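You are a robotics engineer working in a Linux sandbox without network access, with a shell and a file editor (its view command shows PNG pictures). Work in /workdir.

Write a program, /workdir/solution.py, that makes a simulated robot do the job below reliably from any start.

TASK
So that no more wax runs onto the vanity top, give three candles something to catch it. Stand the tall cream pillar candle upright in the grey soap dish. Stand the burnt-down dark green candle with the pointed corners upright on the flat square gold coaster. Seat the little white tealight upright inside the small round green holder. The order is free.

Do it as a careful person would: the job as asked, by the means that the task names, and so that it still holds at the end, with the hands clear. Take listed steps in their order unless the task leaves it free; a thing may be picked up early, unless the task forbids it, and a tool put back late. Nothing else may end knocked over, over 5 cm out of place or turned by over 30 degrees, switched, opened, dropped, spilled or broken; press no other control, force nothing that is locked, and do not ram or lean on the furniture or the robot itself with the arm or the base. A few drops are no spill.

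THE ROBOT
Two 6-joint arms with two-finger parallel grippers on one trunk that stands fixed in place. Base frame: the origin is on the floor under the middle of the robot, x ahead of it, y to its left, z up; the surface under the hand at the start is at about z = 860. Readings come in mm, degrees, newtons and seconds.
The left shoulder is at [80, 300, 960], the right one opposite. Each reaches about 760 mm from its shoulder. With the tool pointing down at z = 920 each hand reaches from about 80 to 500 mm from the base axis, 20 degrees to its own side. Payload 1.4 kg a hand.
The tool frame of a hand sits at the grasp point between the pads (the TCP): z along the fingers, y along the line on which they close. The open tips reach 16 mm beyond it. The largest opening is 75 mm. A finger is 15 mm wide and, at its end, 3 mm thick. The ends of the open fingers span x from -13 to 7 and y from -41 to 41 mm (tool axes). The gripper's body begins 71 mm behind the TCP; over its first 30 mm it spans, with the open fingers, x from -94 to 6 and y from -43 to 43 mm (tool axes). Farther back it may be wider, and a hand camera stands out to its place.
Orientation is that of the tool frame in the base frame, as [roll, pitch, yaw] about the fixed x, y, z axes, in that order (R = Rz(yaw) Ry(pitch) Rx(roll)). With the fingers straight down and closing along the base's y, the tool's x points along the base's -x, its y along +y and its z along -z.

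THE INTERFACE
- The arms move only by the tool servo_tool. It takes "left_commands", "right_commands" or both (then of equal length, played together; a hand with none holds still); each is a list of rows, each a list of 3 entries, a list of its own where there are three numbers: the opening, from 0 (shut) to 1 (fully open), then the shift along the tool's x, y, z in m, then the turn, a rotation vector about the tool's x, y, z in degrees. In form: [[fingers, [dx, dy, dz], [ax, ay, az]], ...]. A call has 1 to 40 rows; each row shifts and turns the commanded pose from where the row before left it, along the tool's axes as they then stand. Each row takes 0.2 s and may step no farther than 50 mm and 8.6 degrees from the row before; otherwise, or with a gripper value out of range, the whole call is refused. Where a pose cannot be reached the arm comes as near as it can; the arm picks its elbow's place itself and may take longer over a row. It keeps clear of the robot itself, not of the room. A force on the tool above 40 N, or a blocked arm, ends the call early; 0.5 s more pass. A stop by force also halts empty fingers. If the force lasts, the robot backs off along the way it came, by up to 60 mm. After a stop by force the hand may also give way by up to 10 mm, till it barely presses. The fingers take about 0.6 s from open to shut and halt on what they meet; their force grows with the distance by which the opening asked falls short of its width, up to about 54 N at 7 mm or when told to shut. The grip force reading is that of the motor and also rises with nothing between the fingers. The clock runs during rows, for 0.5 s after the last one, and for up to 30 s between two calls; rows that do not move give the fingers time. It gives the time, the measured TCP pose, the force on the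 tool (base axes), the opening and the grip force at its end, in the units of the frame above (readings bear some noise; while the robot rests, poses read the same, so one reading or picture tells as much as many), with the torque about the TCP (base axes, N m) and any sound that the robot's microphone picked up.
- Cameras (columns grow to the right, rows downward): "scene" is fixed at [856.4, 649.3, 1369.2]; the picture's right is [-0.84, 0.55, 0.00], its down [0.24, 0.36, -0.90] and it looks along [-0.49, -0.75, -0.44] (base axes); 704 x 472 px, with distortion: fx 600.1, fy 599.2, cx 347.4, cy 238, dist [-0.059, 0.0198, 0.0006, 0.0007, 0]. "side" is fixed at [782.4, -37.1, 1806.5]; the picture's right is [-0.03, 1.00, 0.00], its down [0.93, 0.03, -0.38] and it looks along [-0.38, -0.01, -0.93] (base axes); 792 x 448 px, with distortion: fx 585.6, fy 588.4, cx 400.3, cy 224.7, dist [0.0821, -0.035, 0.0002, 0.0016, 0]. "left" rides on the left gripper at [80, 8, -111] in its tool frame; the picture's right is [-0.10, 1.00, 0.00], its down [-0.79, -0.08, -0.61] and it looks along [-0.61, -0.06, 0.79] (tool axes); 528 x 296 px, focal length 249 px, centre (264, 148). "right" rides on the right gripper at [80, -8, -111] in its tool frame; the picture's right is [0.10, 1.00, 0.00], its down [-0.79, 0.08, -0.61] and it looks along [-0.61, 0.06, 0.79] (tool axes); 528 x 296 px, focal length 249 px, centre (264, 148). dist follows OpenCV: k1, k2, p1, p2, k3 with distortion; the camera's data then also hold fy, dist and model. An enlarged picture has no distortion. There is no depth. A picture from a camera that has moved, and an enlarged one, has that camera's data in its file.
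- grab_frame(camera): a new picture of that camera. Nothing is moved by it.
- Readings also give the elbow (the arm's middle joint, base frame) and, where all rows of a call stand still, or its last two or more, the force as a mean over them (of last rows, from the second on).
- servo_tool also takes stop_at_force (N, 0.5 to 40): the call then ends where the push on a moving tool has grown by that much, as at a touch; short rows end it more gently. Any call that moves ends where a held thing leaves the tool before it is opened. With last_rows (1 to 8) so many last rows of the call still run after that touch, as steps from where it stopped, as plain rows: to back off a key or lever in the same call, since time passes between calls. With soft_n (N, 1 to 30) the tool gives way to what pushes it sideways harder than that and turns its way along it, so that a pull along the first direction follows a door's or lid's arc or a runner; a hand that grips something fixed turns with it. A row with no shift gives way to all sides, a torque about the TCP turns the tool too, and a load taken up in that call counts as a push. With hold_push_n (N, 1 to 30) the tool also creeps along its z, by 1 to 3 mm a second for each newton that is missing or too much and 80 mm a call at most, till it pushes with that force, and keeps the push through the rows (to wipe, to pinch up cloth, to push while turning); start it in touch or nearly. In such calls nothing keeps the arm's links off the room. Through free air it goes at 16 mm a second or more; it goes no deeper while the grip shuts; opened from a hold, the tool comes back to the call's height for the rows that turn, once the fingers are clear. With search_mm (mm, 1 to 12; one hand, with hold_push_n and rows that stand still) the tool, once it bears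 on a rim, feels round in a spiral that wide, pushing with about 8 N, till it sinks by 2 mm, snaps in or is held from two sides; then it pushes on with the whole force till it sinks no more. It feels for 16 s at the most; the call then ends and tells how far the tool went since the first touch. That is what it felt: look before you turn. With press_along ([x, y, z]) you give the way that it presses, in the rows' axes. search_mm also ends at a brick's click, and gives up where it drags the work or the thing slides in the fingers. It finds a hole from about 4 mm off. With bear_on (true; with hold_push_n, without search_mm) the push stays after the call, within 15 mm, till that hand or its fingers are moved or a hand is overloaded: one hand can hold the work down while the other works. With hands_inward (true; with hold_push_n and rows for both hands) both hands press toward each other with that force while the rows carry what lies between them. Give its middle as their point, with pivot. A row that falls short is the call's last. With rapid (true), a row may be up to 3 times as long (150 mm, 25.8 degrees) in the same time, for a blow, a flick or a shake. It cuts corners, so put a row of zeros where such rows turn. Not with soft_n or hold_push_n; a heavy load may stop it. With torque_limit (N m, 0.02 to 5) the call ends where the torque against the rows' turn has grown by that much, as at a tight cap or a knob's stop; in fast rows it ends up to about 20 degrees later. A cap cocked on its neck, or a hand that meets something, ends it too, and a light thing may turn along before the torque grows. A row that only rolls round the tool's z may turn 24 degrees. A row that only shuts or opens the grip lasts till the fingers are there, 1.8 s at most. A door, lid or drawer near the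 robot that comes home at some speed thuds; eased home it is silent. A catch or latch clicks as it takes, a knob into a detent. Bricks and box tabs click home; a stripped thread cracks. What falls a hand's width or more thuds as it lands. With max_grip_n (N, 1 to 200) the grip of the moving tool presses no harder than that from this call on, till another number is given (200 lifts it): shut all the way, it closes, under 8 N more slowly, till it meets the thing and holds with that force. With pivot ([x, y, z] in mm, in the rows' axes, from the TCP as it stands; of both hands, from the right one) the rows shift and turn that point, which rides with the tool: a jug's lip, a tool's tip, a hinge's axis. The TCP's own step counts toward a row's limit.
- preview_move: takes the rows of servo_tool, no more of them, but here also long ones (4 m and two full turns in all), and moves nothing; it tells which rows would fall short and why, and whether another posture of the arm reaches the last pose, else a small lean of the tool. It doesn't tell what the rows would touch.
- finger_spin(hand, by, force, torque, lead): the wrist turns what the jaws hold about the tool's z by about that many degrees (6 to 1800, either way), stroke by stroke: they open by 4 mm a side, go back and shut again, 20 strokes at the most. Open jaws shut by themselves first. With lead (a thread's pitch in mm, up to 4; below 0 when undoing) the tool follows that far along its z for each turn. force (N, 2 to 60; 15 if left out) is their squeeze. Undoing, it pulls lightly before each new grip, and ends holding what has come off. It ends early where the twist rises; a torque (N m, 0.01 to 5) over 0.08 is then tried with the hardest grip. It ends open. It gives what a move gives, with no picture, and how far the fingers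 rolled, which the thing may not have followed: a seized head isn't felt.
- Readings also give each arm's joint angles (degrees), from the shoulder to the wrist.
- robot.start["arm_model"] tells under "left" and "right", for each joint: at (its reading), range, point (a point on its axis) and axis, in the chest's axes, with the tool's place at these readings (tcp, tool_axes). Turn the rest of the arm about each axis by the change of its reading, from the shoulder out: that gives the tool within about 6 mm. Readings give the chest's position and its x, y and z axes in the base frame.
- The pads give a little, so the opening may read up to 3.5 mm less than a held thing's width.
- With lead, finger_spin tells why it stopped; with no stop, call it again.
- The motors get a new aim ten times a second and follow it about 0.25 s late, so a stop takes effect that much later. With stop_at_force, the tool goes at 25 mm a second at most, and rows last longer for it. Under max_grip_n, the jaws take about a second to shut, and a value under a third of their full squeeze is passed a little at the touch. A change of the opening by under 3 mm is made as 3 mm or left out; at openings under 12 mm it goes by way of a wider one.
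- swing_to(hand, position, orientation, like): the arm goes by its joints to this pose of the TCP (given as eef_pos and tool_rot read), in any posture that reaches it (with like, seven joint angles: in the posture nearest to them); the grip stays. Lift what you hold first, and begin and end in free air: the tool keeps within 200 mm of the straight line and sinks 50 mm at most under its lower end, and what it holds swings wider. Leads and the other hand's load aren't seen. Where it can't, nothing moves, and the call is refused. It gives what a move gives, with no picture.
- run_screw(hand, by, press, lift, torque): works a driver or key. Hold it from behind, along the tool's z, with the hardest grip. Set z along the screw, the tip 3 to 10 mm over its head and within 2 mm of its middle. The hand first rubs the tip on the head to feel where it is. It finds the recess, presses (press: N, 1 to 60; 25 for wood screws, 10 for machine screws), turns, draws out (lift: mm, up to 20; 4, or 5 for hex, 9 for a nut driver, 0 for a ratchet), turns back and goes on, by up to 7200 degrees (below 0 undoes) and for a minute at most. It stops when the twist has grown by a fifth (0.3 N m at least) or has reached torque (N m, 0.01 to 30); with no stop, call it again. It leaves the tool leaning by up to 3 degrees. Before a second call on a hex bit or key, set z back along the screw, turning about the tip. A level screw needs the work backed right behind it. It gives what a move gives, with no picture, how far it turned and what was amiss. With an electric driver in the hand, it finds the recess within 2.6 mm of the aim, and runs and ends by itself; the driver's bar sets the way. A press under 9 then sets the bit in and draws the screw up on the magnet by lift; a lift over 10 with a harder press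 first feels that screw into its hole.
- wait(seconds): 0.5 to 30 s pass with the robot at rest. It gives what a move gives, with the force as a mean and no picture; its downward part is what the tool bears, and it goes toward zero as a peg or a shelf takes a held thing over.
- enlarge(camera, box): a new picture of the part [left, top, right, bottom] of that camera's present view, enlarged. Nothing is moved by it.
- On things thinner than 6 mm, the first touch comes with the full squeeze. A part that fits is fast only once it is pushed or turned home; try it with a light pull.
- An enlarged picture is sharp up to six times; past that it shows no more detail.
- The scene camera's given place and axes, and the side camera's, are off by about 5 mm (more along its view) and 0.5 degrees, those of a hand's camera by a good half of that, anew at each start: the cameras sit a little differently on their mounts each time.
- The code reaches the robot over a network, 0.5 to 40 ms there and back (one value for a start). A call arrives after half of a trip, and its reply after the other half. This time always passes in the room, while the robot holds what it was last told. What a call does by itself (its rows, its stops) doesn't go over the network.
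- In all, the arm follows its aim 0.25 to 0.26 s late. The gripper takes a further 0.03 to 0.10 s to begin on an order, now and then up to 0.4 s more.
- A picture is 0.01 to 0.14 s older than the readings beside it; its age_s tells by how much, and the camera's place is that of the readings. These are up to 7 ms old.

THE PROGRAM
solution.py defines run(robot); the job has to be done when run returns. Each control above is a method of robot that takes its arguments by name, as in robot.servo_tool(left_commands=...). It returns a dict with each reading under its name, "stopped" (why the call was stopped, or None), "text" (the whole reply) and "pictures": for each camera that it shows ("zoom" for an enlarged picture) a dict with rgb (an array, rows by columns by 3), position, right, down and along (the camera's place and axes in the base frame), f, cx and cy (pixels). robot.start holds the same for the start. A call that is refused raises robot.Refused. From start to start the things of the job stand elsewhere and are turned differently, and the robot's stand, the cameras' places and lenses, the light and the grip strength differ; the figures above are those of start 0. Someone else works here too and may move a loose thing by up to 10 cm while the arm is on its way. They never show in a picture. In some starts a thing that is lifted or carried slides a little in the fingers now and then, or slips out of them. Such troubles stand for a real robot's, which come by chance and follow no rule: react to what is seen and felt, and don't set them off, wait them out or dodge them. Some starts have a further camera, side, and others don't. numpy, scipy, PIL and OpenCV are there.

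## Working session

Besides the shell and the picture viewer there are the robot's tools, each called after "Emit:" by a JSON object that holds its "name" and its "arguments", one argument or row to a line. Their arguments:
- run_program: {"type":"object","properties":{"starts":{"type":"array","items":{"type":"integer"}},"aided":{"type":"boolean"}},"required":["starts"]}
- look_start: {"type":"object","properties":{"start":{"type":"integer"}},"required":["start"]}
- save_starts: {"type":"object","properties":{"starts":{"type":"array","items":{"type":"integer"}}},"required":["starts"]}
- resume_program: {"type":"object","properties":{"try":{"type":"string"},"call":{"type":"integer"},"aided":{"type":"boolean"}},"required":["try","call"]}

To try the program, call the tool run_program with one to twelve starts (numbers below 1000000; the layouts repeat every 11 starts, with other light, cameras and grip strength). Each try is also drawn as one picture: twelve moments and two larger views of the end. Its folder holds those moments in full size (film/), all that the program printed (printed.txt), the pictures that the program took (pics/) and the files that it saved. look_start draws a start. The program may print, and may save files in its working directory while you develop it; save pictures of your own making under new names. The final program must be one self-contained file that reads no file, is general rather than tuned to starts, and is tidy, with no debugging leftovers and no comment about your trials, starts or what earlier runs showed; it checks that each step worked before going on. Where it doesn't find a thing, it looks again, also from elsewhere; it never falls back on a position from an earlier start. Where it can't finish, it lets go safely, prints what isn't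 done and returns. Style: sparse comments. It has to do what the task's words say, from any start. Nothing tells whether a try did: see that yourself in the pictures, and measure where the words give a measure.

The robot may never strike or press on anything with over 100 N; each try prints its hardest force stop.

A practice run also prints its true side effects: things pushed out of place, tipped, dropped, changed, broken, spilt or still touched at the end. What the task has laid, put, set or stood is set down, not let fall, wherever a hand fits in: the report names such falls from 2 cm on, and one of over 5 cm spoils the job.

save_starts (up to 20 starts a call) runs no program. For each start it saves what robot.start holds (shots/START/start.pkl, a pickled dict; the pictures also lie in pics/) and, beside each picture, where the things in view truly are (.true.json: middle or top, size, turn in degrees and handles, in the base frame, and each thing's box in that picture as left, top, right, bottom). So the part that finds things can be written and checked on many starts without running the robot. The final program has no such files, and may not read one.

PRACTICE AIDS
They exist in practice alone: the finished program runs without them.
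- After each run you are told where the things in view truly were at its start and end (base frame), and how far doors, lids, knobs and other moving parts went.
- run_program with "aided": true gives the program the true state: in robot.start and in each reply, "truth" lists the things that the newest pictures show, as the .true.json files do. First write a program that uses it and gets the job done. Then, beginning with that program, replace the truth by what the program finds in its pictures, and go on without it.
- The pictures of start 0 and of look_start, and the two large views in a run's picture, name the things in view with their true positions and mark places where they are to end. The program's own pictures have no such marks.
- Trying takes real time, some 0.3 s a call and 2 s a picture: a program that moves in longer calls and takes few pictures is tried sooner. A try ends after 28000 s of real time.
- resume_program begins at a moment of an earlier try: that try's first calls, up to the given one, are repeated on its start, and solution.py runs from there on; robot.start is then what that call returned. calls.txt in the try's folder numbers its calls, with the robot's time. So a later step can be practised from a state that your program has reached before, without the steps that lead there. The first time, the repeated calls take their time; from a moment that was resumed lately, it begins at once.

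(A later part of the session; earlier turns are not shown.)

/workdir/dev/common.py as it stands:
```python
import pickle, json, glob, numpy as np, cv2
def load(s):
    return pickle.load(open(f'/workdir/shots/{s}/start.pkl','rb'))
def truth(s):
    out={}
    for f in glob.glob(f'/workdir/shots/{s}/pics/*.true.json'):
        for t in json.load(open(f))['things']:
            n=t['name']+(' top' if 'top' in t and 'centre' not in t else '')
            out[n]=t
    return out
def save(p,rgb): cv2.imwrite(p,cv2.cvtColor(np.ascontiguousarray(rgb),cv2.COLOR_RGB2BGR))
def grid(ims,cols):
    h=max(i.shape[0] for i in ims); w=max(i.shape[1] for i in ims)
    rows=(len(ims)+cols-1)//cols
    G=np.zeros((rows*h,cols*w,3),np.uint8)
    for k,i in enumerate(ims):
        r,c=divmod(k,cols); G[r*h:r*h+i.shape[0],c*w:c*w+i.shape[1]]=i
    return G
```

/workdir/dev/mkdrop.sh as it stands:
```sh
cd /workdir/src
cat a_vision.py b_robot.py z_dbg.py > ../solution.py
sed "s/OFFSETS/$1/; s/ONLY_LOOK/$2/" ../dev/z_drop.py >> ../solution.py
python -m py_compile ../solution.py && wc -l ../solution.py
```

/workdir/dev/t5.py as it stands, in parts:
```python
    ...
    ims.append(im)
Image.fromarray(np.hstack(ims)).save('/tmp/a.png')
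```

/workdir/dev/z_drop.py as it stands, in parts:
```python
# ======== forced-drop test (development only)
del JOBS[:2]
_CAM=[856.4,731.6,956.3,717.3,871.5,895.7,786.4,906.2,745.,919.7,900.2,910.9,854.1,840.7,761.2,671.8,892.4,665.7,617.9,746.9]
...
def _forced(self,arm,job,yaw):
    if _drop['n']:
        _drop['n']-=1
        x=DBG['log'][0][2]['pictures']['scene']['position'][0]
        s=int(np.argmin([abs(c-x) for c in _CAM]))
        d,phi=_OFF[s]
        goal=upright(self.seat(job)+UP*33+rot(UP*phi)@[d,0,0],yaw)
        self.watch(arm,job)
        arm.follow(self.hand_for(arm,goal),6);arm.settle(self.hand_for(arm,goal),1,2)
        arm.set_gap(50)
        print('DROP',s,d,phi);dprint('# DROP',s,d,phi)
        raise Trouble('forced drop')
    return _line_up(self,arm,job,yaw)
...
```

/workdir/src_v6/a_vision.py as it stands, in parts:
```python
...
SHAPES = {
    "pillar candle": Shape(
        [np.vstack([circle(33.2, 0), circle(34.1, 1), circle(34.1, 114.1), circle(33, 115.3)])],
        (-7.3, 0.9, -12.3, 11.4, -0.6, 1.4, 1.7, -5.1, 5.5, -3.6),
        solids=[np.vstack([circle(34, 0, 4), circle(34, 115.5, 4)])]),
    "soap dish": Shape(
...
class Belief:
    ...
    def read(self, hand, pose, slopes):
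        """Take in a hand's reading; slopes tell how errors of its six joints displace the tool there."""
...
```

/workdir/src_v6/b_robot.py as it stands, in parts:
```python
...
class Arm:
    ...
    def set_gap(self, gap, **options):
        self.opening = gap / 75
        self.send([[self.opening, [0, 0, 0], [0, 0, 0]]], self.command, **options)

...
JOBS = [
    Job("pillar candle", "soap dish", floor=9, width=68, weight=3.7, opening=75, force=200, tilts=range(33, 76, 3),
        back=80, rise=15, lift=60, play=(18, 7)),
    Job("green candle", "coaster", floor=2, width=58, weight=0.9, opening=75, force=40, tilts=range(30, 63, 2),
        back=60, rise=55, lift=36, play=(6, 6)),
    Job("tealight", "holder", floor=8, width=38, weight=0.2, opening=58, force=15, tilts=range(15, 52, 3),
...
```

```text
truly, at the start (base frame, mm): pillar candle middle [589.0, 153.0, 919.0], turned -69.0 degrees; soap dish middle [458.0, 224.0, 872.0], turned -176.0 degrees; burnt-down candle middle [600.0, -32.0, 892.0], turned -90.0 degrees; candle coaster middle [540.0, -170.0, 861.0], turned -90.0 degrees; tealight middle [413.0, -188.0, 868.0], turned 28.0 degrees; tealight holder top [403.0, 22.0, 868.0], turned -78.0 degrees; lighter safety slide middle [440.0, -434.0, 882.0], slid to 0.0 (shut 0.0, open 10.0); candle lighter middle [440.0, -504.0, 870.0], turned -90.0 degrees; plastic scraper middle [520.0, -435.0, 867.0], turned -90.0 degrees; lighter button middle [440.0, -484.0, 884.0], slid to -0.0 (shut 0.0, open 5.0); small dish middle [655.0, -295.0, 875.0], turned -90.0 degrees; tealight holder middle [403.0, 22.0, 873.0], turned -78.0 degrees; corner cabinet drawer middle [650.0, -455.0, 737.0], slid to 0.0 (shut 0.0, open 615.0); hair dryer middle [716.0, -539.0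, 883.0], turned -90.0 degrees; face cloth middle [468.0, 648.0, 863.0], its own corners [[375.0, 745.0, 863.0], [369.0, 561.0, 864.0], [555.0, 554.0, 863.0], [560.0, 738.0, 863.0]], 100% lying open; bath oil bottle middle [789.0, -291.0, 919.0], turned -125.0 degrees
truly, at the end (base frame, mm): pillar candle middle [589.0, 153.0, 919.0], turned -69.0 degrees; soap dish middle [458.0, 224.0, 872.0], turned -176.0 degrees; burnt-down candle middle [600.0, -32.0, 892.0], turned -90.0 degrees; candle coaster middle [540.0, -170.0, 861.0], turned -90.0 degrees; tealight middle [157.0, -13.0, 65.0], turned 86.0 degrees; tealight holder top [403.0, 22.0, 868.0], turned -78.0 degrees; lighter safety slide middle [440.0, -434.0, 882.0], slid to 0.0 (shut 0.0, open 10.0); candle lighter middle [440.0, -504.0, 870.0], turned -90.0 degrees; lighter button middle [440.0, -484.0, 884.0], slid to -0.0 (shut 0.0, open 5.0); plastic scraper middle [520.0, -435.0, 867.0], turned -90.0 degrees; tealight holder middle [403.0, 22.0, 873.0], turned -78.0 degrees; face cloth middle [468.0, 648.0, 863.0], its own corners [[375.0, 745.0, 863.0], [369.0, 561.0, 864.0], [555.0, 554.0, 863.0], [560.0, 738.0, 863.0]], 100% lying open; small dish middle [655.0, -295.0, 875.0], turned -90.0 degrees
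truly, parts that move: lighter safety slide slides from 0 (shut) to 10 (open) mm: 0 at the start, 0 to 0 on the way, 0 at the end; lighter button slides from 0 (shut) to 5 (open) mm: -0 at the start, -0 to -0 on the way, -0 at the end; corner cabinet drawer slides from 0 (shut) to 615 (open) mm: 0 at the start, 0 to 0 on the way, 0 at the end; cool shot button slides from 0 (shut) to 4 (open) mm: -0 at the start, -0 to -0 on the way, -0 at the end; soap pump slides from 0 (shut) to 9 (open) mm: -0 at the start, -0 to -0 on the way, -0 at the end; top vanity drawer slides from 0 (shut) to 615 (open) mm: 0 at the start, 0 to 0 on the way, 0 at the end; second vanity drawer slides from 0 (shut) to 615 (open) mm: 0 at the start, 0 to 0 on the way, 0 at the end
DROP 6 28 225
Hitch: forced drop
TRUTH {'name': 'tealight', 'centre': [157.0, -13.0, 65.0], 'size': [38.0, 38.0, 17.0], 'yaw': 86.0, 'tilt': 90, 'foot_top_z': [39.0, 90.0]} {'name': 'tealight holder', 'centre': [403.0, 22.0, 873.0], 'size': [60.0, 58.0, 26.0], 'yaw': -78.0, 'tilt': 0, 'foot_top_z': [860.0, 886.0]}
Traceback (most recent call last):
  File "solution.py", line 1354, in run
    try: _run(Rec(robot))
         ~~~~^^^^^^^^^^^^
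  File "solution.py", line 1258, in run
    worker.tries(worker.work)
    ~~~~~~~~~~~~^^^^^^^^^^^^^
  File "solution.py", line 1219, in tries
    step(*arguments)
    ~~~~^^^^^^^^^^^^
  File "solution.py", line 1253, in work
    self.survey()
    ~~~~~~~~~~~^^
  File "solution.py", line 1407, in _surv
    raise _Stop()
<run_path>._Stop
calls 99 pics 62 clock 105.4 cpu 33

start 7: the program ran to its end; ended at 97 s after 89 calls; force stops 0; side effects: tealight tipped; picture: runs/030_start7/film.png
truly, at the start (base frame, mm): pillar candle middle [652.0, 143.0, 919.0], turned 12.0 degrees; soap dish middle [457.0, 234.0, 872.0], turned 97.0 degrees; burnt-down candle middle [650.0, -82.0, 892.0], turned -90.0 degrees; candle coaster middle [590.0, -220.0, 861.0], turned -90.0 degrees; tealight middle [500.0, -175.0, 868.0], turned 36.0 degrees; tealight holder top [481.0, 77.0, 868.0], turned 166.0 degrees; lighter safety slide middle [490.0, -484.0, 882.0], slid to 0.0 (shut 0.0, open 10.0); candle lighter middle [490.0, -554.0, 870.0], turned -90.0 degrees; plastic scraper middle [570.0, -485.0, 867.0], turned -90.0 degrees; lighter button middle [490.0, -534.0, 884.0], slid to -0.0 (shut 0.0, open 5.0); tealight holder middle [481.0, 77.0, 873.0], turned 166.0 degrees; small dish middle [705.0, -345.0, 875.0], turned -90.0 degrees; face cloth middle [518.0, 598.0, 863.0], its own corners [[425.0, 695.0, 863.0], [419.0, 511.0, 864.0], [605.0, 504.0, 863.0], [610.0, 688.0, 863.0]], 100% lying open; corner cabinet drawer middle [700.0, -505.0, 737.0], slid to 0.0 (shut 0.0, open 615.0); hair dryer middle [766.0, -589.0, 883.0], turned -90.0 degrees; bath oil bottle middle [839.0, -341.0, 919.0], turned -125.0 degrees
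truly, at the end (base frame, mm): pillar candle middle [652.0, 143.0, 919.0], turned 12.0 degrees; soap dish middle [457.0, 234.0, 872.0], turned 97.0 degrees; burnt-down candle middle [650.0, -82.0, 892.0], turned -90.0 degrees; candle coaster middle [590.0, -220.0, 861.0], turned -90.0 degrees; tealight middle [533.0, 15.0, 868.0], turned 14.0 degrees; tealight holder top [481.0, 77.0, 868.0], turned 166.0 degrees; lighter safety slide middle [490.0, -484.0, 882.0], slid to 0.0 (shut 0.0, open 10.0); candle lighter middle [490.0, -554.0, 870.0], turned -90.0 degrees; lighter button middle [490.0, -534.0, 884.0], slid to -0.0 (shut 0.0, open 5.0); tealight holder middle [481.0, 77.0, 873.0], turned 166.0 degrees; plastic scraper middle [570.0, -485.0, 867.0], turned -90.0 degrees; face cloth middle [518.0, 598.0, 863.0], its own corners [[425.0, 695.0, 863.0], [419.0, 511.0, 864.0], [605.0, 504.0, 863.0], [610.0, 688.0, 863.0]], 100% lying open
truly, parts that move: lighter safety slide slides from 0 (shut) to 10 (open) mm: 0 at the start, 0 to 0 on the way, 0 at the end; lighter button slides from 0 (shut) to 5 (open) mm: -0 at the start, -0 to -0 on the way, -0 at the end; corner cabinet drawer slides from 0 (shut) to 615 (open) mm: 0 at the start, 0 to 0 on the way, 0 at the end; top vanity drawer slides from 0 (shut) to 615 (open) mm: 0 at the start, 0 to 0 on the way, 0 at the end; soap pump slides from 0 (shut) to 9 (open) mm: -0 at the start, -0 to -0 on the way, -0 at the end; second vanity drawer slides from 0 (shut) to 615 (open) mm: 0 at the start, 0 to 0 on the way, 0 at the end
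DROP 7 32 315
Hitch: forced drop
TRUTH {'name': 'tealight', 'centre': [533.0, 15.0, 868.0], 'size': [38.0, 38.0, 17.0], 'yaw': 14.0, 'tilt': 180, 'foot_top_z': [860.0, 877.0]} {'name': 'tealight holder', 'centre': [481.0, 77.0, 873.0], 'size': [60.0, 58.0, 26.0], 'yaw': 166.0, 'tilt': 0, 'foot_top_z': [860.0, 886.0]}
Traceback (most recent call last):
  File "solution.py", line 1354, in run
    try: _run(Rec(robot))
         ~~~~^^^^^^^^^^^^
  File "solution.py", line 1258, in run
    worker.tries(worker.work)
    ~~~~~~~~~~~~^^^^^^^^^^^^^
  File "solution.py", line 1219, in tries
    step(*arguments)
    ~~~~^^^^^^^^^^^^
  File "solution.py", line 1253, in work
    self.survey()
    ~~~~~~~~~~~^^
  File "solution.py", line 1407, in _surv
    raise _Stop()
<run_path>._Stop
calls 89 pics 51 clock 97.0 cpu 22

start 8: the program ran to its end; ended at 141 s after 123 calls; force stops 0; side effects: tealight tipped; picture: runs/030_start8/film.png
truly, at the start (base frame, mm): pillar candle middle [552.0, 197.0, 919.0], turned -169.0 degrees; soap dish middle [473.0, 333.0, 872.0], turned -21.0 degrees; burnt-down candle middle [550.0, 18.0, 892.0], turned -90.0 degrees; candle coaster middle [490.0, -120.0, 861.0], turned -90.0 degrees; tealight middle [326.0, 106.0, 868.0], turned -107.0 degrees; tealight holder top [392.0, -17.0, 868.0], turned -96.0 degrees; candle lighter middle [390.0, -454.0, 870.0], turned -90.0 degrees; lighter button middle [390.0, -434.0, 884.0], slid to -0.0 (shut 0.0, open 5.0); plastic scraper middle [470.0, -385.0, 867.0], turned -90.0 degrees; tealight holder middle [392.0, -17.0, 873.0], turned -96.0 degrees; small dish middle [605.0, -245.0, 875.0], turned -90.0 degrees; corner cabinet drawer middle [600.0, -405.0, 737.0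], slid to 0.0 (shut 0.0, open 615.0); candle snuffer middle [663.0, 240.0, 877.0], turned 88.0 degrees; hair dryer middle [666.0, -489.0, 883.0], turned -90.0 degrees; top vanity drawer middle [601.0, 130.0, 742.0], slid to 0.0 (shut 0.0, open 615.0); cool shot button middle [651.0, -508.0, 887.0], slid to -0.0 (shut 0.0, open 4.0)
truly, at the end (base frame, mm): pillar candle middle [552.0, 197.0, 919.0], turned -169.0 degrees; soap dish middle [473.0, 333.0, 872.0], turned -21.0 degrees; burnt-down candle middle [550.0, 18.0, 892.0], turned -90.0 degrees; candle coaster middle [490.0, -120.0, 861.0], turned -90.0 degrees; tealight middle [402.0, 64.0, 868.0], turned 103.0 degrees; tealight holder top [392.0, -17.0, 868.0], turned -96.0 degrees; lighter safety slide middle [390.0, -384.0, 882.0], slid to 0.0 (shut 0.0, open 10.0); lighter button middle [390.0, -434.0, 884.0], slid to -0.0 (shut 0.0, open 5.0); candle lighter middle [390.0, -454.0, 870.0], turned -90.0 degrees; plastic scraper middle [470.0, -385.0, 867.0], turned -90.0 degrees; small dish middle [605.0, -245.0, 875.0], turned -90.0 degrees; tealight holder middle [392.0, -17.0, 873.0], turned -96.0 degrees; hair dryer middle [666.0, -489.0, 883.0], turned -90.0 degrees; candle snuffer middle [663.0, 240.0, 877.0], turned 88.0 degrees; face cloth middle [418.0, 698.0, 863.0], its own corners [[325.0, 795.0, 863.0], [319.0, 611.0, 864.0], [505.0, 604.0, 863.0], [510.0, 788.0, 863.0]], 100% lying open; cool shot button middle [651.0, -508.0, 887.0], slid to -0.0 (shut 0.0, open 4.0)
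truly, parts that move: lighter button slides from 0 (shut) to 5 (open) mm: -0 at the start, -0 to -0 on the way, -0 at the end; corner cabinet drawer slides from 0 (shut) to 615 (open) mm: 0 at the start, 0 to 0 on the way, 0 at the end; top vanity drawer slides from 0 (shut) to 615 (open) mm: 0 at the start, 0 to 0 on the way, 0 at the end; cool shot button slides from 0 (shut) to 4 (open) mm: -0 at the start, -0 to -0 on the way, -0 at the end; vanity light switch turns from -25 (shut) to 25 (open) degrees: 25 at the start, 25 to 25 on the way, 25 at the end; lighter safety slide slides from 0 (shut) to 10 (open) mm: 0 at the start, 0 to 0 on the way, 0 at the end; second vanity drawer slides from 0 (shut) to 615 (open) mm: 0 at the start, 0 to 0 on the way, 0 at the end; soap pump slides from 0 (shut) to 9 (open) mm: -0 at the start, -0 to -0 on the way, -0 at the end
Hitch: the left hand doesn't see the tealight where it was
DROP 8 35 80
Hitch: forced drop
TRUTH {'name': 'tealight', 'centre': [402.0, 64.0, 868.0], 'size': [38.0, 38.0, 17.0], 'yaw': 103.0, 'tilt': 180, 'foot_top_z': [860.0, 877.0]} {'name': 'tealight holder', 'centre': [392.0, -17.0, 873.0], 'size': [60.0, 58.0, 26.0], 'yaw': -96.0, 'tilt': 0, 'foot_top_z': [860.0, 886.0]}
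Traceback (most recent call last):
  File "solution.py", line 1354, in run
    try: _run(Rec(robot))
         ~~~~^^^^^^^^^^^^
  File "solution.py", line 1258, in run
    worker.tries(worker.work)
    ~~~~~~~~~~~~^^^^^^^^^^^^^
  File "solution.py", line 1219, in tries
    step(*arguments)
    ~~~~^^^^^^^^^^^^
  File "solution.py", line 1253, in work
    self.survey()
    ~~~~~~~~~~~^^
  File "solution.py", line 1407, in _surv
    raise _Stop()
<run_path>._Stop
calls 123 pics 74 clock 140.6 cpu 50

start 9: the program ran to its end; ended at 105 s after 94 calls; force stops 0; side effects: tealight tipped; tealight was dropped, not set down; picture: runs/030_start9/film.png
truly, at the start (base frame, mm): pillar candle middle [635.0, 230.0, 919.0], turned -42.0 degrees; soap dish middle [605.0, 390.0, 872.0], turned 50.0 degrees; burnt-down candle middle [650.0, 18.0, 892.0], turned -90.0 degrees; candle coaster middle [590.0, -120.0, 861.0], turned -90.0 degrees; tealight middle [454.0, -150.0, 868.0], turned 84.0 degrees; tealight holder top [494.0, 91.0, 868.0], turned 134.0 degrees; candle lighter middle [490.0, -454.0, 870.0], turned -90.0 degrees; plastic scraper middle [570.0, -385.0, 867.0], turned -90.0 degrees; tealight holder middle [494.0, 91.0, 873.0], turned 134.0 degrees; small dish middle [705.0, -245.0, 875.0], turned -90.0 degrees; corner cabinet drawer middle [700.0, -405.0, 737.0], slid to 0.0 (shut 0.0, open 615.0); candle snuffer middle [763.0, 240.0, 877.0], turned 88.0 degrees; hair dryer middle [766.0, -489.0, 883.0], turned -90.0 degrees; top vanity drawer middle [701.0, 130.0, 742.0], slid to 0.0 (shut 0.0, open 615.0); cool shot button middle [751.0, -508.0, 887.0], slid to -0.0 (shut 0.0, open 4.0); face cloth middle [518.0, 698.0,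 863.0], its own corners [[425.0, 795.0, 863.0], [419.0, 611.0, 864.0], [605.0, 604.0, 863.0], [610.0, 788.0, 863.0]], 100% lying open
truly, at the end (base frame, mm): pillar candle middle [635.0, 230.0, 919.0], turned -42.0 degrees; soap dish middle [605.0, 390.0, 872.0], turned 50.0 degrees; burnt-down candle middle [650.0, 18.0, 892.0], turned -90.0 degrees; candle coaster middle [590.0, -120.0, 861.0], turned -90.0 degrees; tealight middle [192.0, 56.0, 54.0], turned 36.0 degrees; tealight holder top [494.0, 91.0, 868.0], turned 134.0 degrees; lighter safety slide middle [490.0, -384.0, 882.0], slid to 0.0 (shut 0.0, open 10.0); lighter button middle [490.0, -434.0, 884.0], slid to -0.0 (shut 0.0, open 5.0); candle lighter middle [490.0, -454.0, 870.0], turned -90.0 degrees; plastic scraper middle [570.0, -385.0, 867.0], turned -90.0 degrees; tealight holder middle [494.0, 91.0, 873.0], turned 134.0 degrees
truly, parts that move: corner cabinet drawer slides from 0 (shut) to 615 (open) mm: 0 at the start, 0 to 0 on the way, 0 at the end; top vanity drawer slides from 0 (shut) to 615 (open) mm: 0 at the start, 0 to 0 on the way, -0 at the end; cool shot button slides from 0 (shut) to 4 (open) mm: -0 at the start, -0 to -0 on the way, -0 at the end; lighter safety slide slides from 0 (shut) to 10 (open) mm: 0 at the start, 0 to 0 on the way, 0 at the end; lighter button slides from 0 (shut) to 5 (open) mm: -0 at the start, -0 to -0 on the way, -0 at the end; soap pump slides from 0 (shut) to 9 (open) mm: -0 at the start, -0 to -0 on the way, -0 at the end; second vanity drawer slides from 0 (shut) to 615 (open) mm: 0 at the start, 0 to 0 on the way, 0 at the end
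DROP 9 39 170
Hitch: forced drop
TRUTH {'name': 'tealight', 'centre': [192.0, 56.0, 54.0], 'size': [38.0, 38.0, 17.0], 'yaw': 36.0, 'tilt': 180, 'foot_top_z': [46.0, 63.0]} {'name': 'tealight holder', 'centre': [494.0, 91.0, 873.0], 'size': [60.0, 58.0, 26.0], 'yaw': 134.0, 'tilt': 0, 'foot_top_z': [860.0, 886.0]}
Traceback (most recent call last):
  File "solution.py", line 1354, in run
    try: _run(Rec(robot))
         ~~~~^^^^^^^^^^^^
  File "solution.py", line 1258, in run
    worker.tries(worker.work)
    ~~~~~~~~~~~~^^^^^^^^^^^^^
  File "solution.py", line 1219, in tries
    step(*arguments)
    ~~~~^^^^^^^^^^^^
  File "solution.py", line 1253, in work
    self.survey()
    ~~~~~~~~~~~^^
  File "solution.py", line 1407, in _surv
    raise _Stop()
<run_path>._Stop
calls 94 pics 52 clock 104.7 cpu 27

start 10: the program ran to its end; ended at 87 s after 81 calls; force stops 0; side effects: tealight tipped; picture: runs/030_start10/film.png
truly, at the start (base frame, mm): pillar candle middle [575.0, 198.0, 919.0], turned 91.0 degrees; soap dish middle [464.0, 305.0, 872.0], turned 4.0 degrees; burnt-down candle middle [600.0, 18.0, 892.0], turned -90.0 degrees; candle coaster middle [540.0, -120.0, 861.0], turned -90.0 degrees; tealight middle [398.0, 36.0, 868.0], turned -136.0 degrees; tealight holder top [490.0, 107.0, 868.0], turned -165.0 degrees; lighter safety slide middle [440.0, -384.0, 882.0], slid to 0.0 (shut 0.0, open 10.0); candle lighter middle [440.0, -454.0, 870.0], turned -90.0 degrees; lighter button middle [440.0, -434.0, 884.0], slid to -0.0 (shut 0.0, open 5.0); plastic scraper middle [520.0, -385.0, 867.0], turned -90.0 degrees; small dish middle [655.0, -245.0, 875.0], turned -90.0 degrees; tealight holder middle [490.0, 107.0,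 873.0], turned -165.0 degrees; corner cabinet drawer middle [650.0, -405.0, 737.0], slid to 0.0 (shut 0.0, open 615.0); hair dryer middle [716.0, -489.0, 883.0], turned -90.0 degrees; cool shot button middle [701.0, -508.0, 887.0], slid to -0.0 (shut 0.0, open 4.0); hair dryer switch middle [712.0, -529.0, 907.0], slid to 0.0 (shut 0.0, open 28.0)
truly, at the end (base frame, mm): pillar candle middle [575.0, 198.0, 919.0], turned 91.0 degrees; soap dish middle [464.0, 305.0, 872.0], turned 4.0 degrees; burnt-down candle middle [600.0, 18.0, 892.0], turned -90.0 degrees; candle coaster middle [540.0, -120.0, 861.0], turned -90.0 degrees; tealight middle [483.0, 55.0, 879.0], turned 170.0 degrees; tealight holder top [490.0, 107.0, 868.0], turned -164.0 degrees; lighter button middle [440.0, -434.0, 884.0], slid to -0.0 (shut 0.0, open 5.0); candle lighter middle [440.0, -454.0, 870.0], turned -90.0 degrees; plastic scraper middle [520.0, -385.0, 867.0], turned -90.0 degrees; tealight holder middle [490.0, 107.0, 873.0], turned -164.0 degrees; small dish middle [655.0, -245.0, 875.0], turned -90.0 degrees; hair dryer middle [716.0, -489.0, 883.0], turned -90.0 degrees
truly, parts that move: lighter safety slide slides from 0 (shut) to 10 (open) mm: 0 at the start, 0 to 0 on the way, 0 at the end; lighter button slides from 0 (shut) to 5 (open) mm: -0 at the start, -0 to -0 on the way, -0 at the end; corner cabinet drawer slides from 0 (shut) to 615 (open) mm: 0 at the start, 0 to 0 on the way, 0 at the end; cool shot button slides from 0 (shut) to 4 (open) mm: -0 at the start, -0 to -0 on the way, -0 at the end; hair dryer switch slides from 0 (shut) to 28 (open) mm: 0 at the start, 0 to 0 on the way, 0 at the end; vanity light switch turns from -25 (shut) to 25 (open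) degrees: 25 at the start, 25 to 25 on the way, 25 at the end; top vanity drawer slides from 0 (shut) to 615 (open) mm: 0 at the start, 0 to 0 on the way, 0 at the end; second vanity drawer slides from 0 (shut) to 615 (open) mm: 0 at the start, 0 to 0 on the way, 0 at the end
DROP 10 43 260
Hitch: forced drop
TRUTH {'name': 'tealight', 'centre': [483.0, 55.0, 879.0], 'size': [38.0, 38.0, 17.0], 'yaw': 170.0, 'tilt': 90, 'foot_top_z': [854.0, 904.0]} {'name': 'tealight holder', 'centre': [490.0, 107.0, 873.0], 'size': [60.0, 58.0, 26.0], 'yaw': -164.0, 'tilt': 0, 'foot_top_z': [860.0, 886.0]}
Traceback (most recent call last):
  File "solution.py", line 1354, in run
    try: _run(Rec(robot))
         ~~~~^^^^^^^^^^^^
  File "solution.py", line 1258, in run
    worker.tries(worker.work)
    ~~~~~~~~~~~~^^^^^^^^^^^^^
  File "solution.py", line 1219, in tries
    step(*arguments)
    ~~~~^^^^^^^^^^^^
  File "solution.py", line 1253, in work
    self.survey()
    ~~~~~~~~~~~^^
  File "solution.py", line 1407, in _surv
    raise _Stop()
<run_path>._Stop
calls 81 pics 44 clock 87.2 cpu 20

start 11: the program ran to its end; ended at 97 s after 93 calls; force stops 0; side effects: tealight tipped; picture: runs/030_start11/film.png
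truly, at the start (base frame, mm): pillar candle middle [652.0, 69.0, 919.0], turned 171.0 degrees; soap dish middle [525.0, 165.0, 872.0], turned 53.0 degrees; burnt-down candle middle [650.0, -132.0, 892.0], turned -90.0 degrees; candle coaster middle [590.0, -270.0, 861.0], turned -90.0 degrees; tealight middle [470.0, -287.0, 868.0], turned 102.0 degrees; tealight holder top [552.0, -81.0, 868.0], turned 137.0 degrees; lighter safety slide middle [490.0, -534.0, 882.0], slid to 0.0 (shut 0.0, open 10.0); tealight holder middle [552.0, -81.0, 873.0], turned 137.0 degrees; face cloth middle [518.0, 548.0, 863.0], its own corners [[425.0, 645.0, 863.0], [419.0, 461.0, 864.0], [605.0, 454.0, 863.0], [610.0, 638.0, 863.0]], 100% lying open; candle lighter middle [490.0, -604.0, 870.0], turned -90.0 degrees; plastic scraper middle [570.0, -535.0, 867.0], turned -90.0 degrees; lighter button middle [490.0, -584.0, 884.0], slid to -0.0 (shut 0.0, open 5.0); small dish middle [705.0, -395.0, 875.0], turned -90.0 degrees; corner cabinet drawer middle [700.0, -555.0, 737.0], slid to 0.0 (shut 0.0, open 615.0); candle snuffer middle [763.0, 90.0, 877.0], turned 88.0 degrees; sponge middle [830.0, 250.0, 876.0]
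truly, at the end (base frame, mm): pillar candle middle [652.0, 69.0, 919.0], turned 171.0 degrees; soap dish middle [525.0, 165.0, 872.0], turned 53.0 degrees; burnt-down candle middle [650.0, -132.0, 892.0], turned -90.0 degrees; candle coaster middle [590.0, -270.0, 861.0], turned -90.0 degrees; tealight middle [622.0, -85.0, 881.0], turned -1.0 degrees; tealight holder top [552.0, -81.0, 868.0], turned 137.0 degrees; lighter safety slide middle [490.0, -534.0, 882.0], slid to 0.0 (shut 0.0, open 10.0); candle lighter middle [490.0, -604.0, 870.0], turned -90.0 degrees; lighter button middle [490.0, -584.0, 884.0], slid to -0.0 (shut 0.0, open 5.0); face cloth middle [518.0, 548.0, 863.0], its own corners [[425.0, 645.0, 863.0], [419.0, 461.0, 864.0], [605.0, 454.0, 863.0], [610.0, 638.0, 863.0]], 100% lying open; plastic scraper middle [570.0, -535.0, 867.0], turned -90.0 degrees; tealight holder middle [552.0, -81.0, 873.0], turned 137.0 degrees
truly, parts that move: lighter safety slide slides from 0 (shut) to 10 (open) mm: 0 at the start, 0 to 0 on the way, 0 at the end; lighter button slides from 0 (shut) to 5 (open) mm: -0 at the start, -0 to -0 on the way, -0 at the end; corner cabinet drawer slides from 0 (shut) to 615 (open) mm: 0 at the start, 0 to 0 on the way, 0 at the end; top vanity drawer slides from 0 (shut) to 615 (open) mm: 0 at the start, 0 to 0 on the way, 0 at the end; soap pump slides from 0 (shut) to 9 (open) mm: -0 at the start, -0 to -0 on the way, -0 at the end; second vanity drawer slides from 0 (shut) to 615 (open) mm: 0 at the start, 0 to 0 on the way, 0 at the end
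DROP 11 47 350
Hitch: forced drop
TRUTH {'name': 'tealight', 'centre': [622.0, -85.0, 881.0], 'size': [38.0, 38.0, 17.0], 'yaw': -1.0, 'tilt': 123, 'foot_top_z': [856.0, 905.0]} {'name': 'tealight holder', 'centre': [552.0, -81.0, 873.0], 'size': [60.0, 58.0, 26.0], 'yaw': 137.0, 'tilt': 0, 'foot_top_z': [860.0, 886.0]}
Traceback (most recent call last):
  File "solution.py", line 1354, in run
    try: _run(Rec(robot))
         ~~~~^^^^^^^^^^^^
  File "solution.py", line 1258, in run
    worker.tries(worker.work)
    ~~~~~~~~~~~~^^^^^^^^^^^^^
  File "solution.py", line 1219, in tries
    step(*arguments)
    ~~~~^^^^^^^^^^^^
  File "solution.py", line 1253, in work
    self.survey()
    ~~~~~~~~~~~^^
  File "solution.py", line 1407, in _surv
    raise _Stop()
<run_path>._Stop
calls 93 pics 46 clock 97.0 cpu 22
```

```bash
cd /workdir; cp final_v6.py solution.py; cat > dev/dropv.py <<'EOF'
import pickle,sys,glob
from common import *
rows=[]
for d in sys.argv[1:]:
    D=pickle.load(open(glob.glob(f'/workdir/runs/{d}')[0]+'/drop.pkl','rb'))
    row=[]
    for o in D:
        im=o['pic']['rgb'];h,w=im.shape[:2]
        im=cv2.resize(im[:,(w-int(h*1.35))//2:(w+int(h*1.35))//2],(300,222))
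        cv2.putText(im,d[-7:]+' '+o['cam'],(3,12),0,.45,(255,0,0),1);row.append(im)
    row+= [np.zeros((222,300,3),np.uint8)]*(6-len(row))
    rows+=row
save('/tmp/a.png',grid(rows,6))
EOF
cd dev; python dropv.py 030_start0 030_start1 030_start2 030_start3 030_start5 030_start7 030_start8 030_start10 030_start11
```

```text
(no output)
```

View /tmp/a.png

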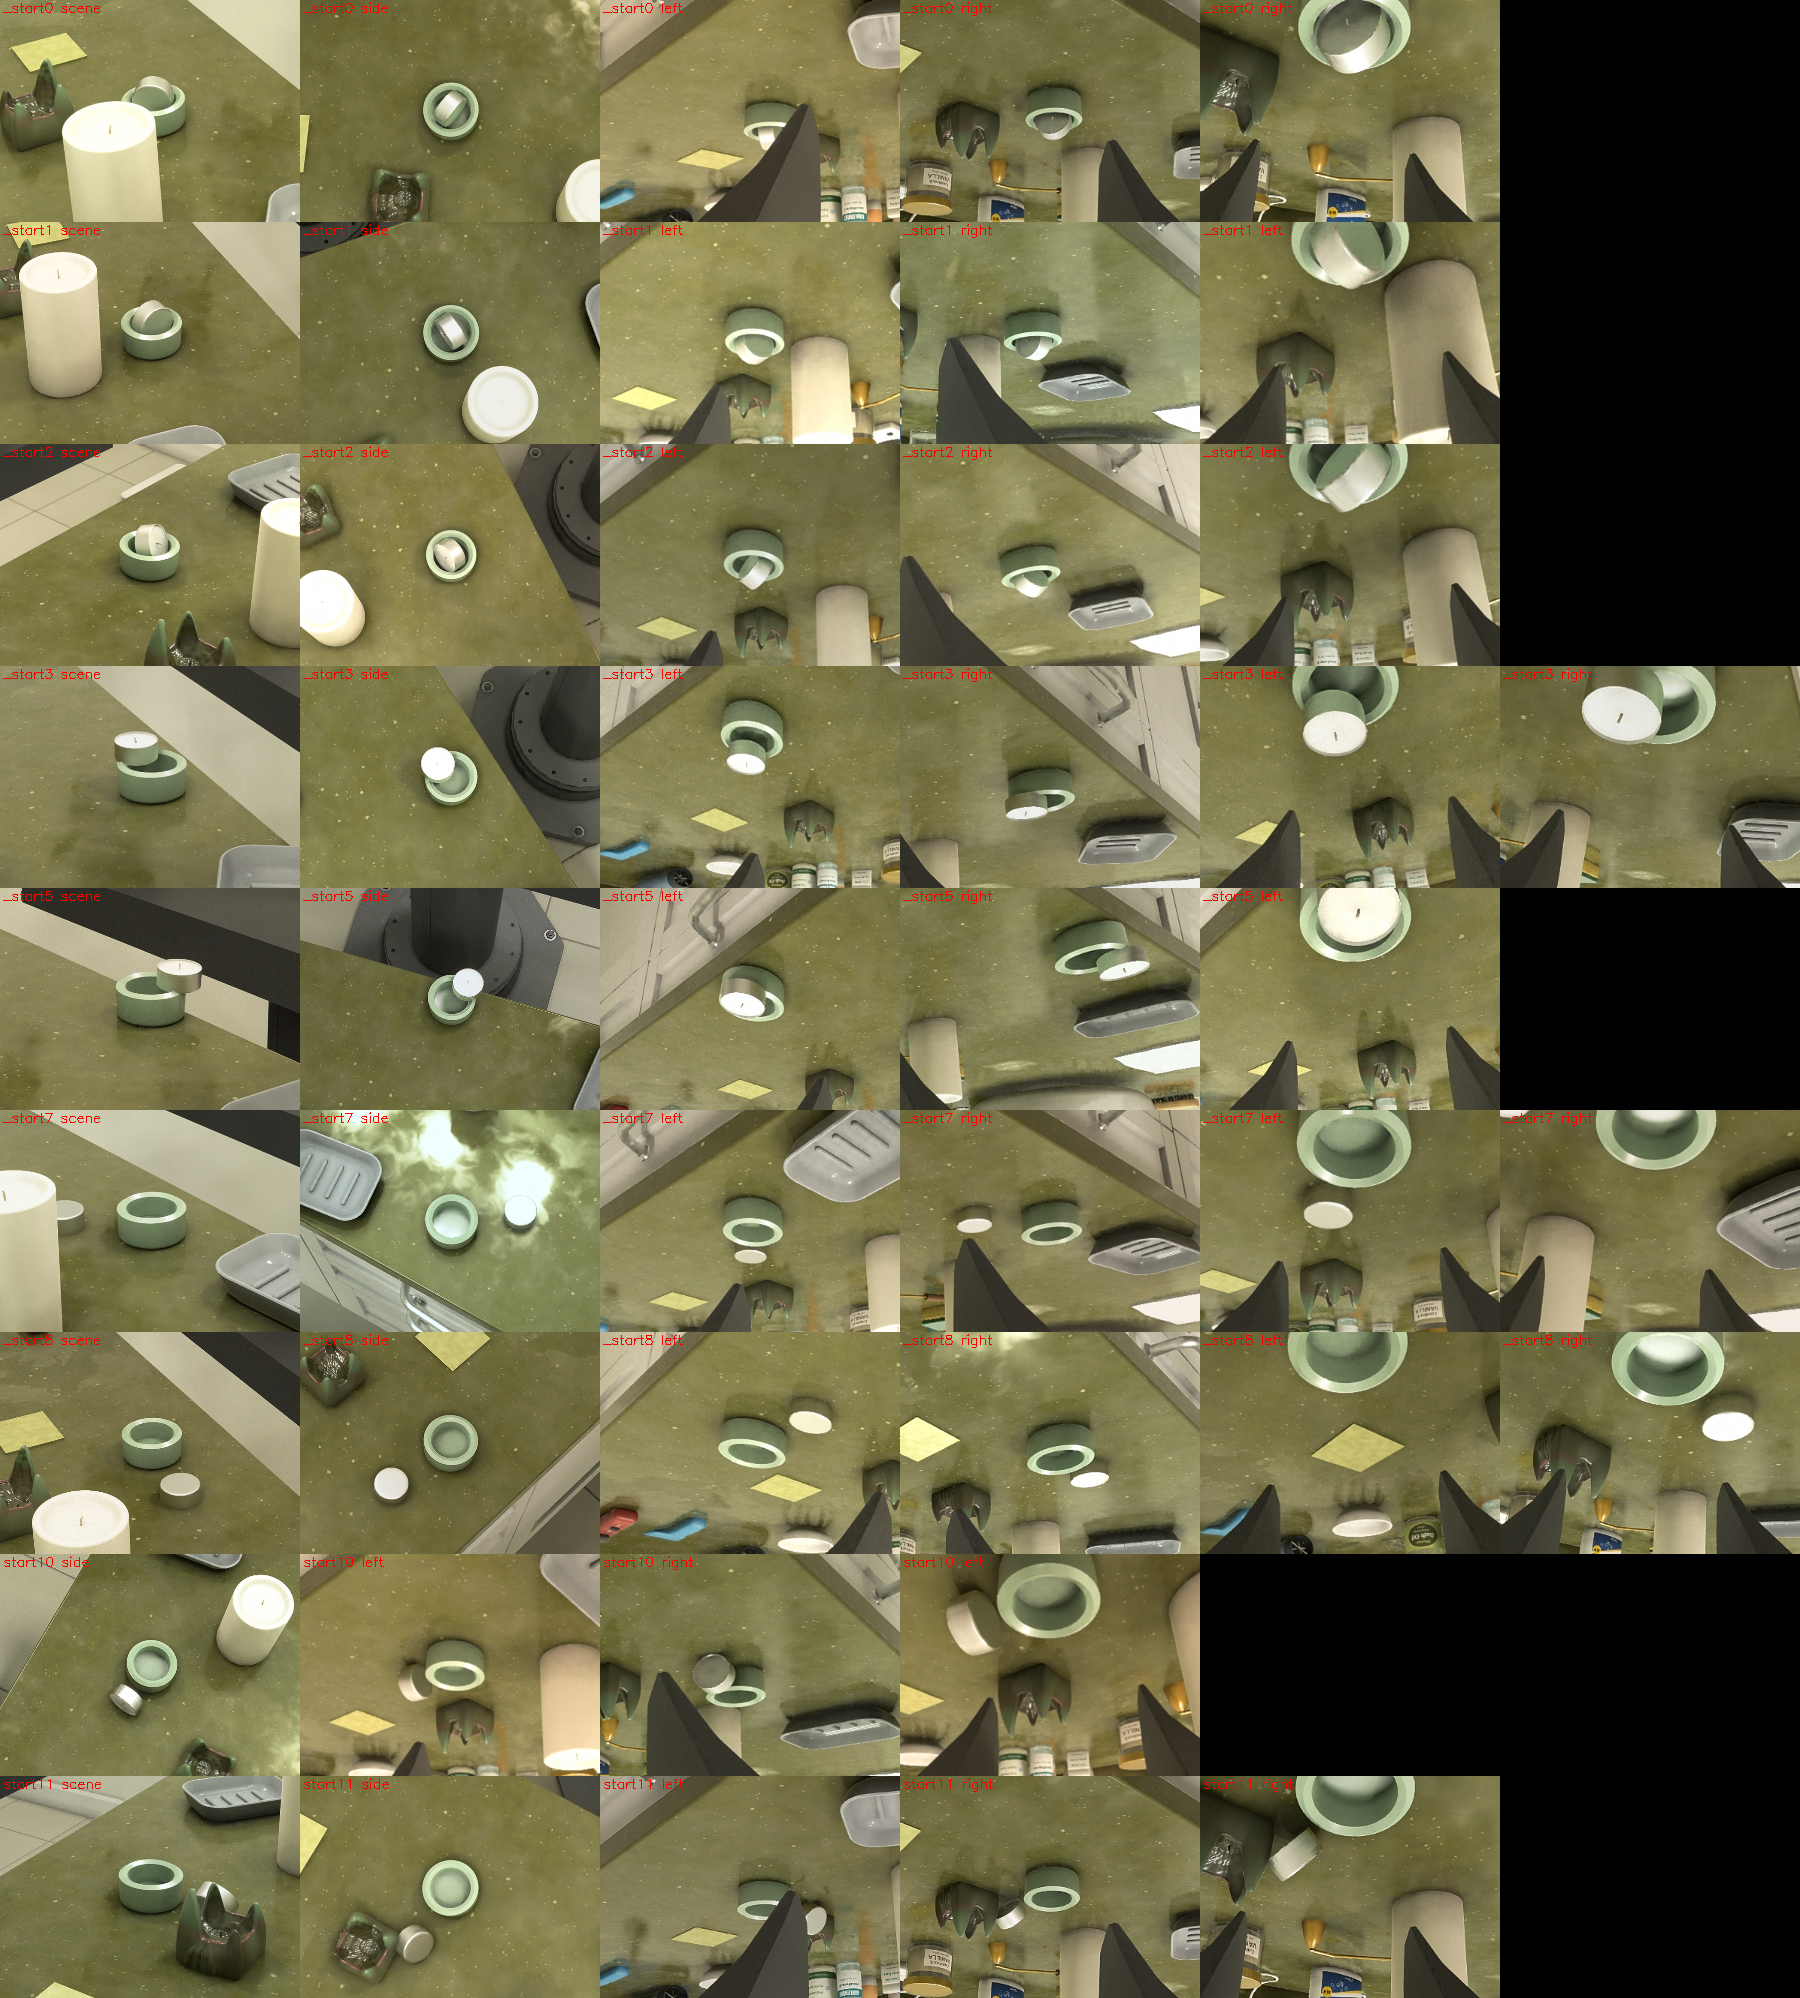

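```bash
cd /workdir; python - <<'EOF'
s=open('dev/z_drop.py').read()
s=s.replace("del JOBS[:2]","JOBS[:]=[JOBS[WHICH]]").replace("UP*33+","UP*(SHAPES[job.catcher].height-job.floor+15)+").replace("arm.set_gap(50)","arm.set_gap(min(75,job.width+12))")
open('dev/z_drop.py','w').write(s)
s=open('dev/mkdrop.sh').read().replace('s/ONLY_LOOK/$2/','s/ONLY_LOOK/$2/; s/WHICH/$3/')
open('dev/mkdrop.sh','w').write(s)
EOF
bash dev/mkdrop.sh "[(14,200),(22,100),(30,0),(38,290),(46,45),(55,-40),(65,-30),(75,-20)]" False 0
```

```text
1414 ../solution.py
```

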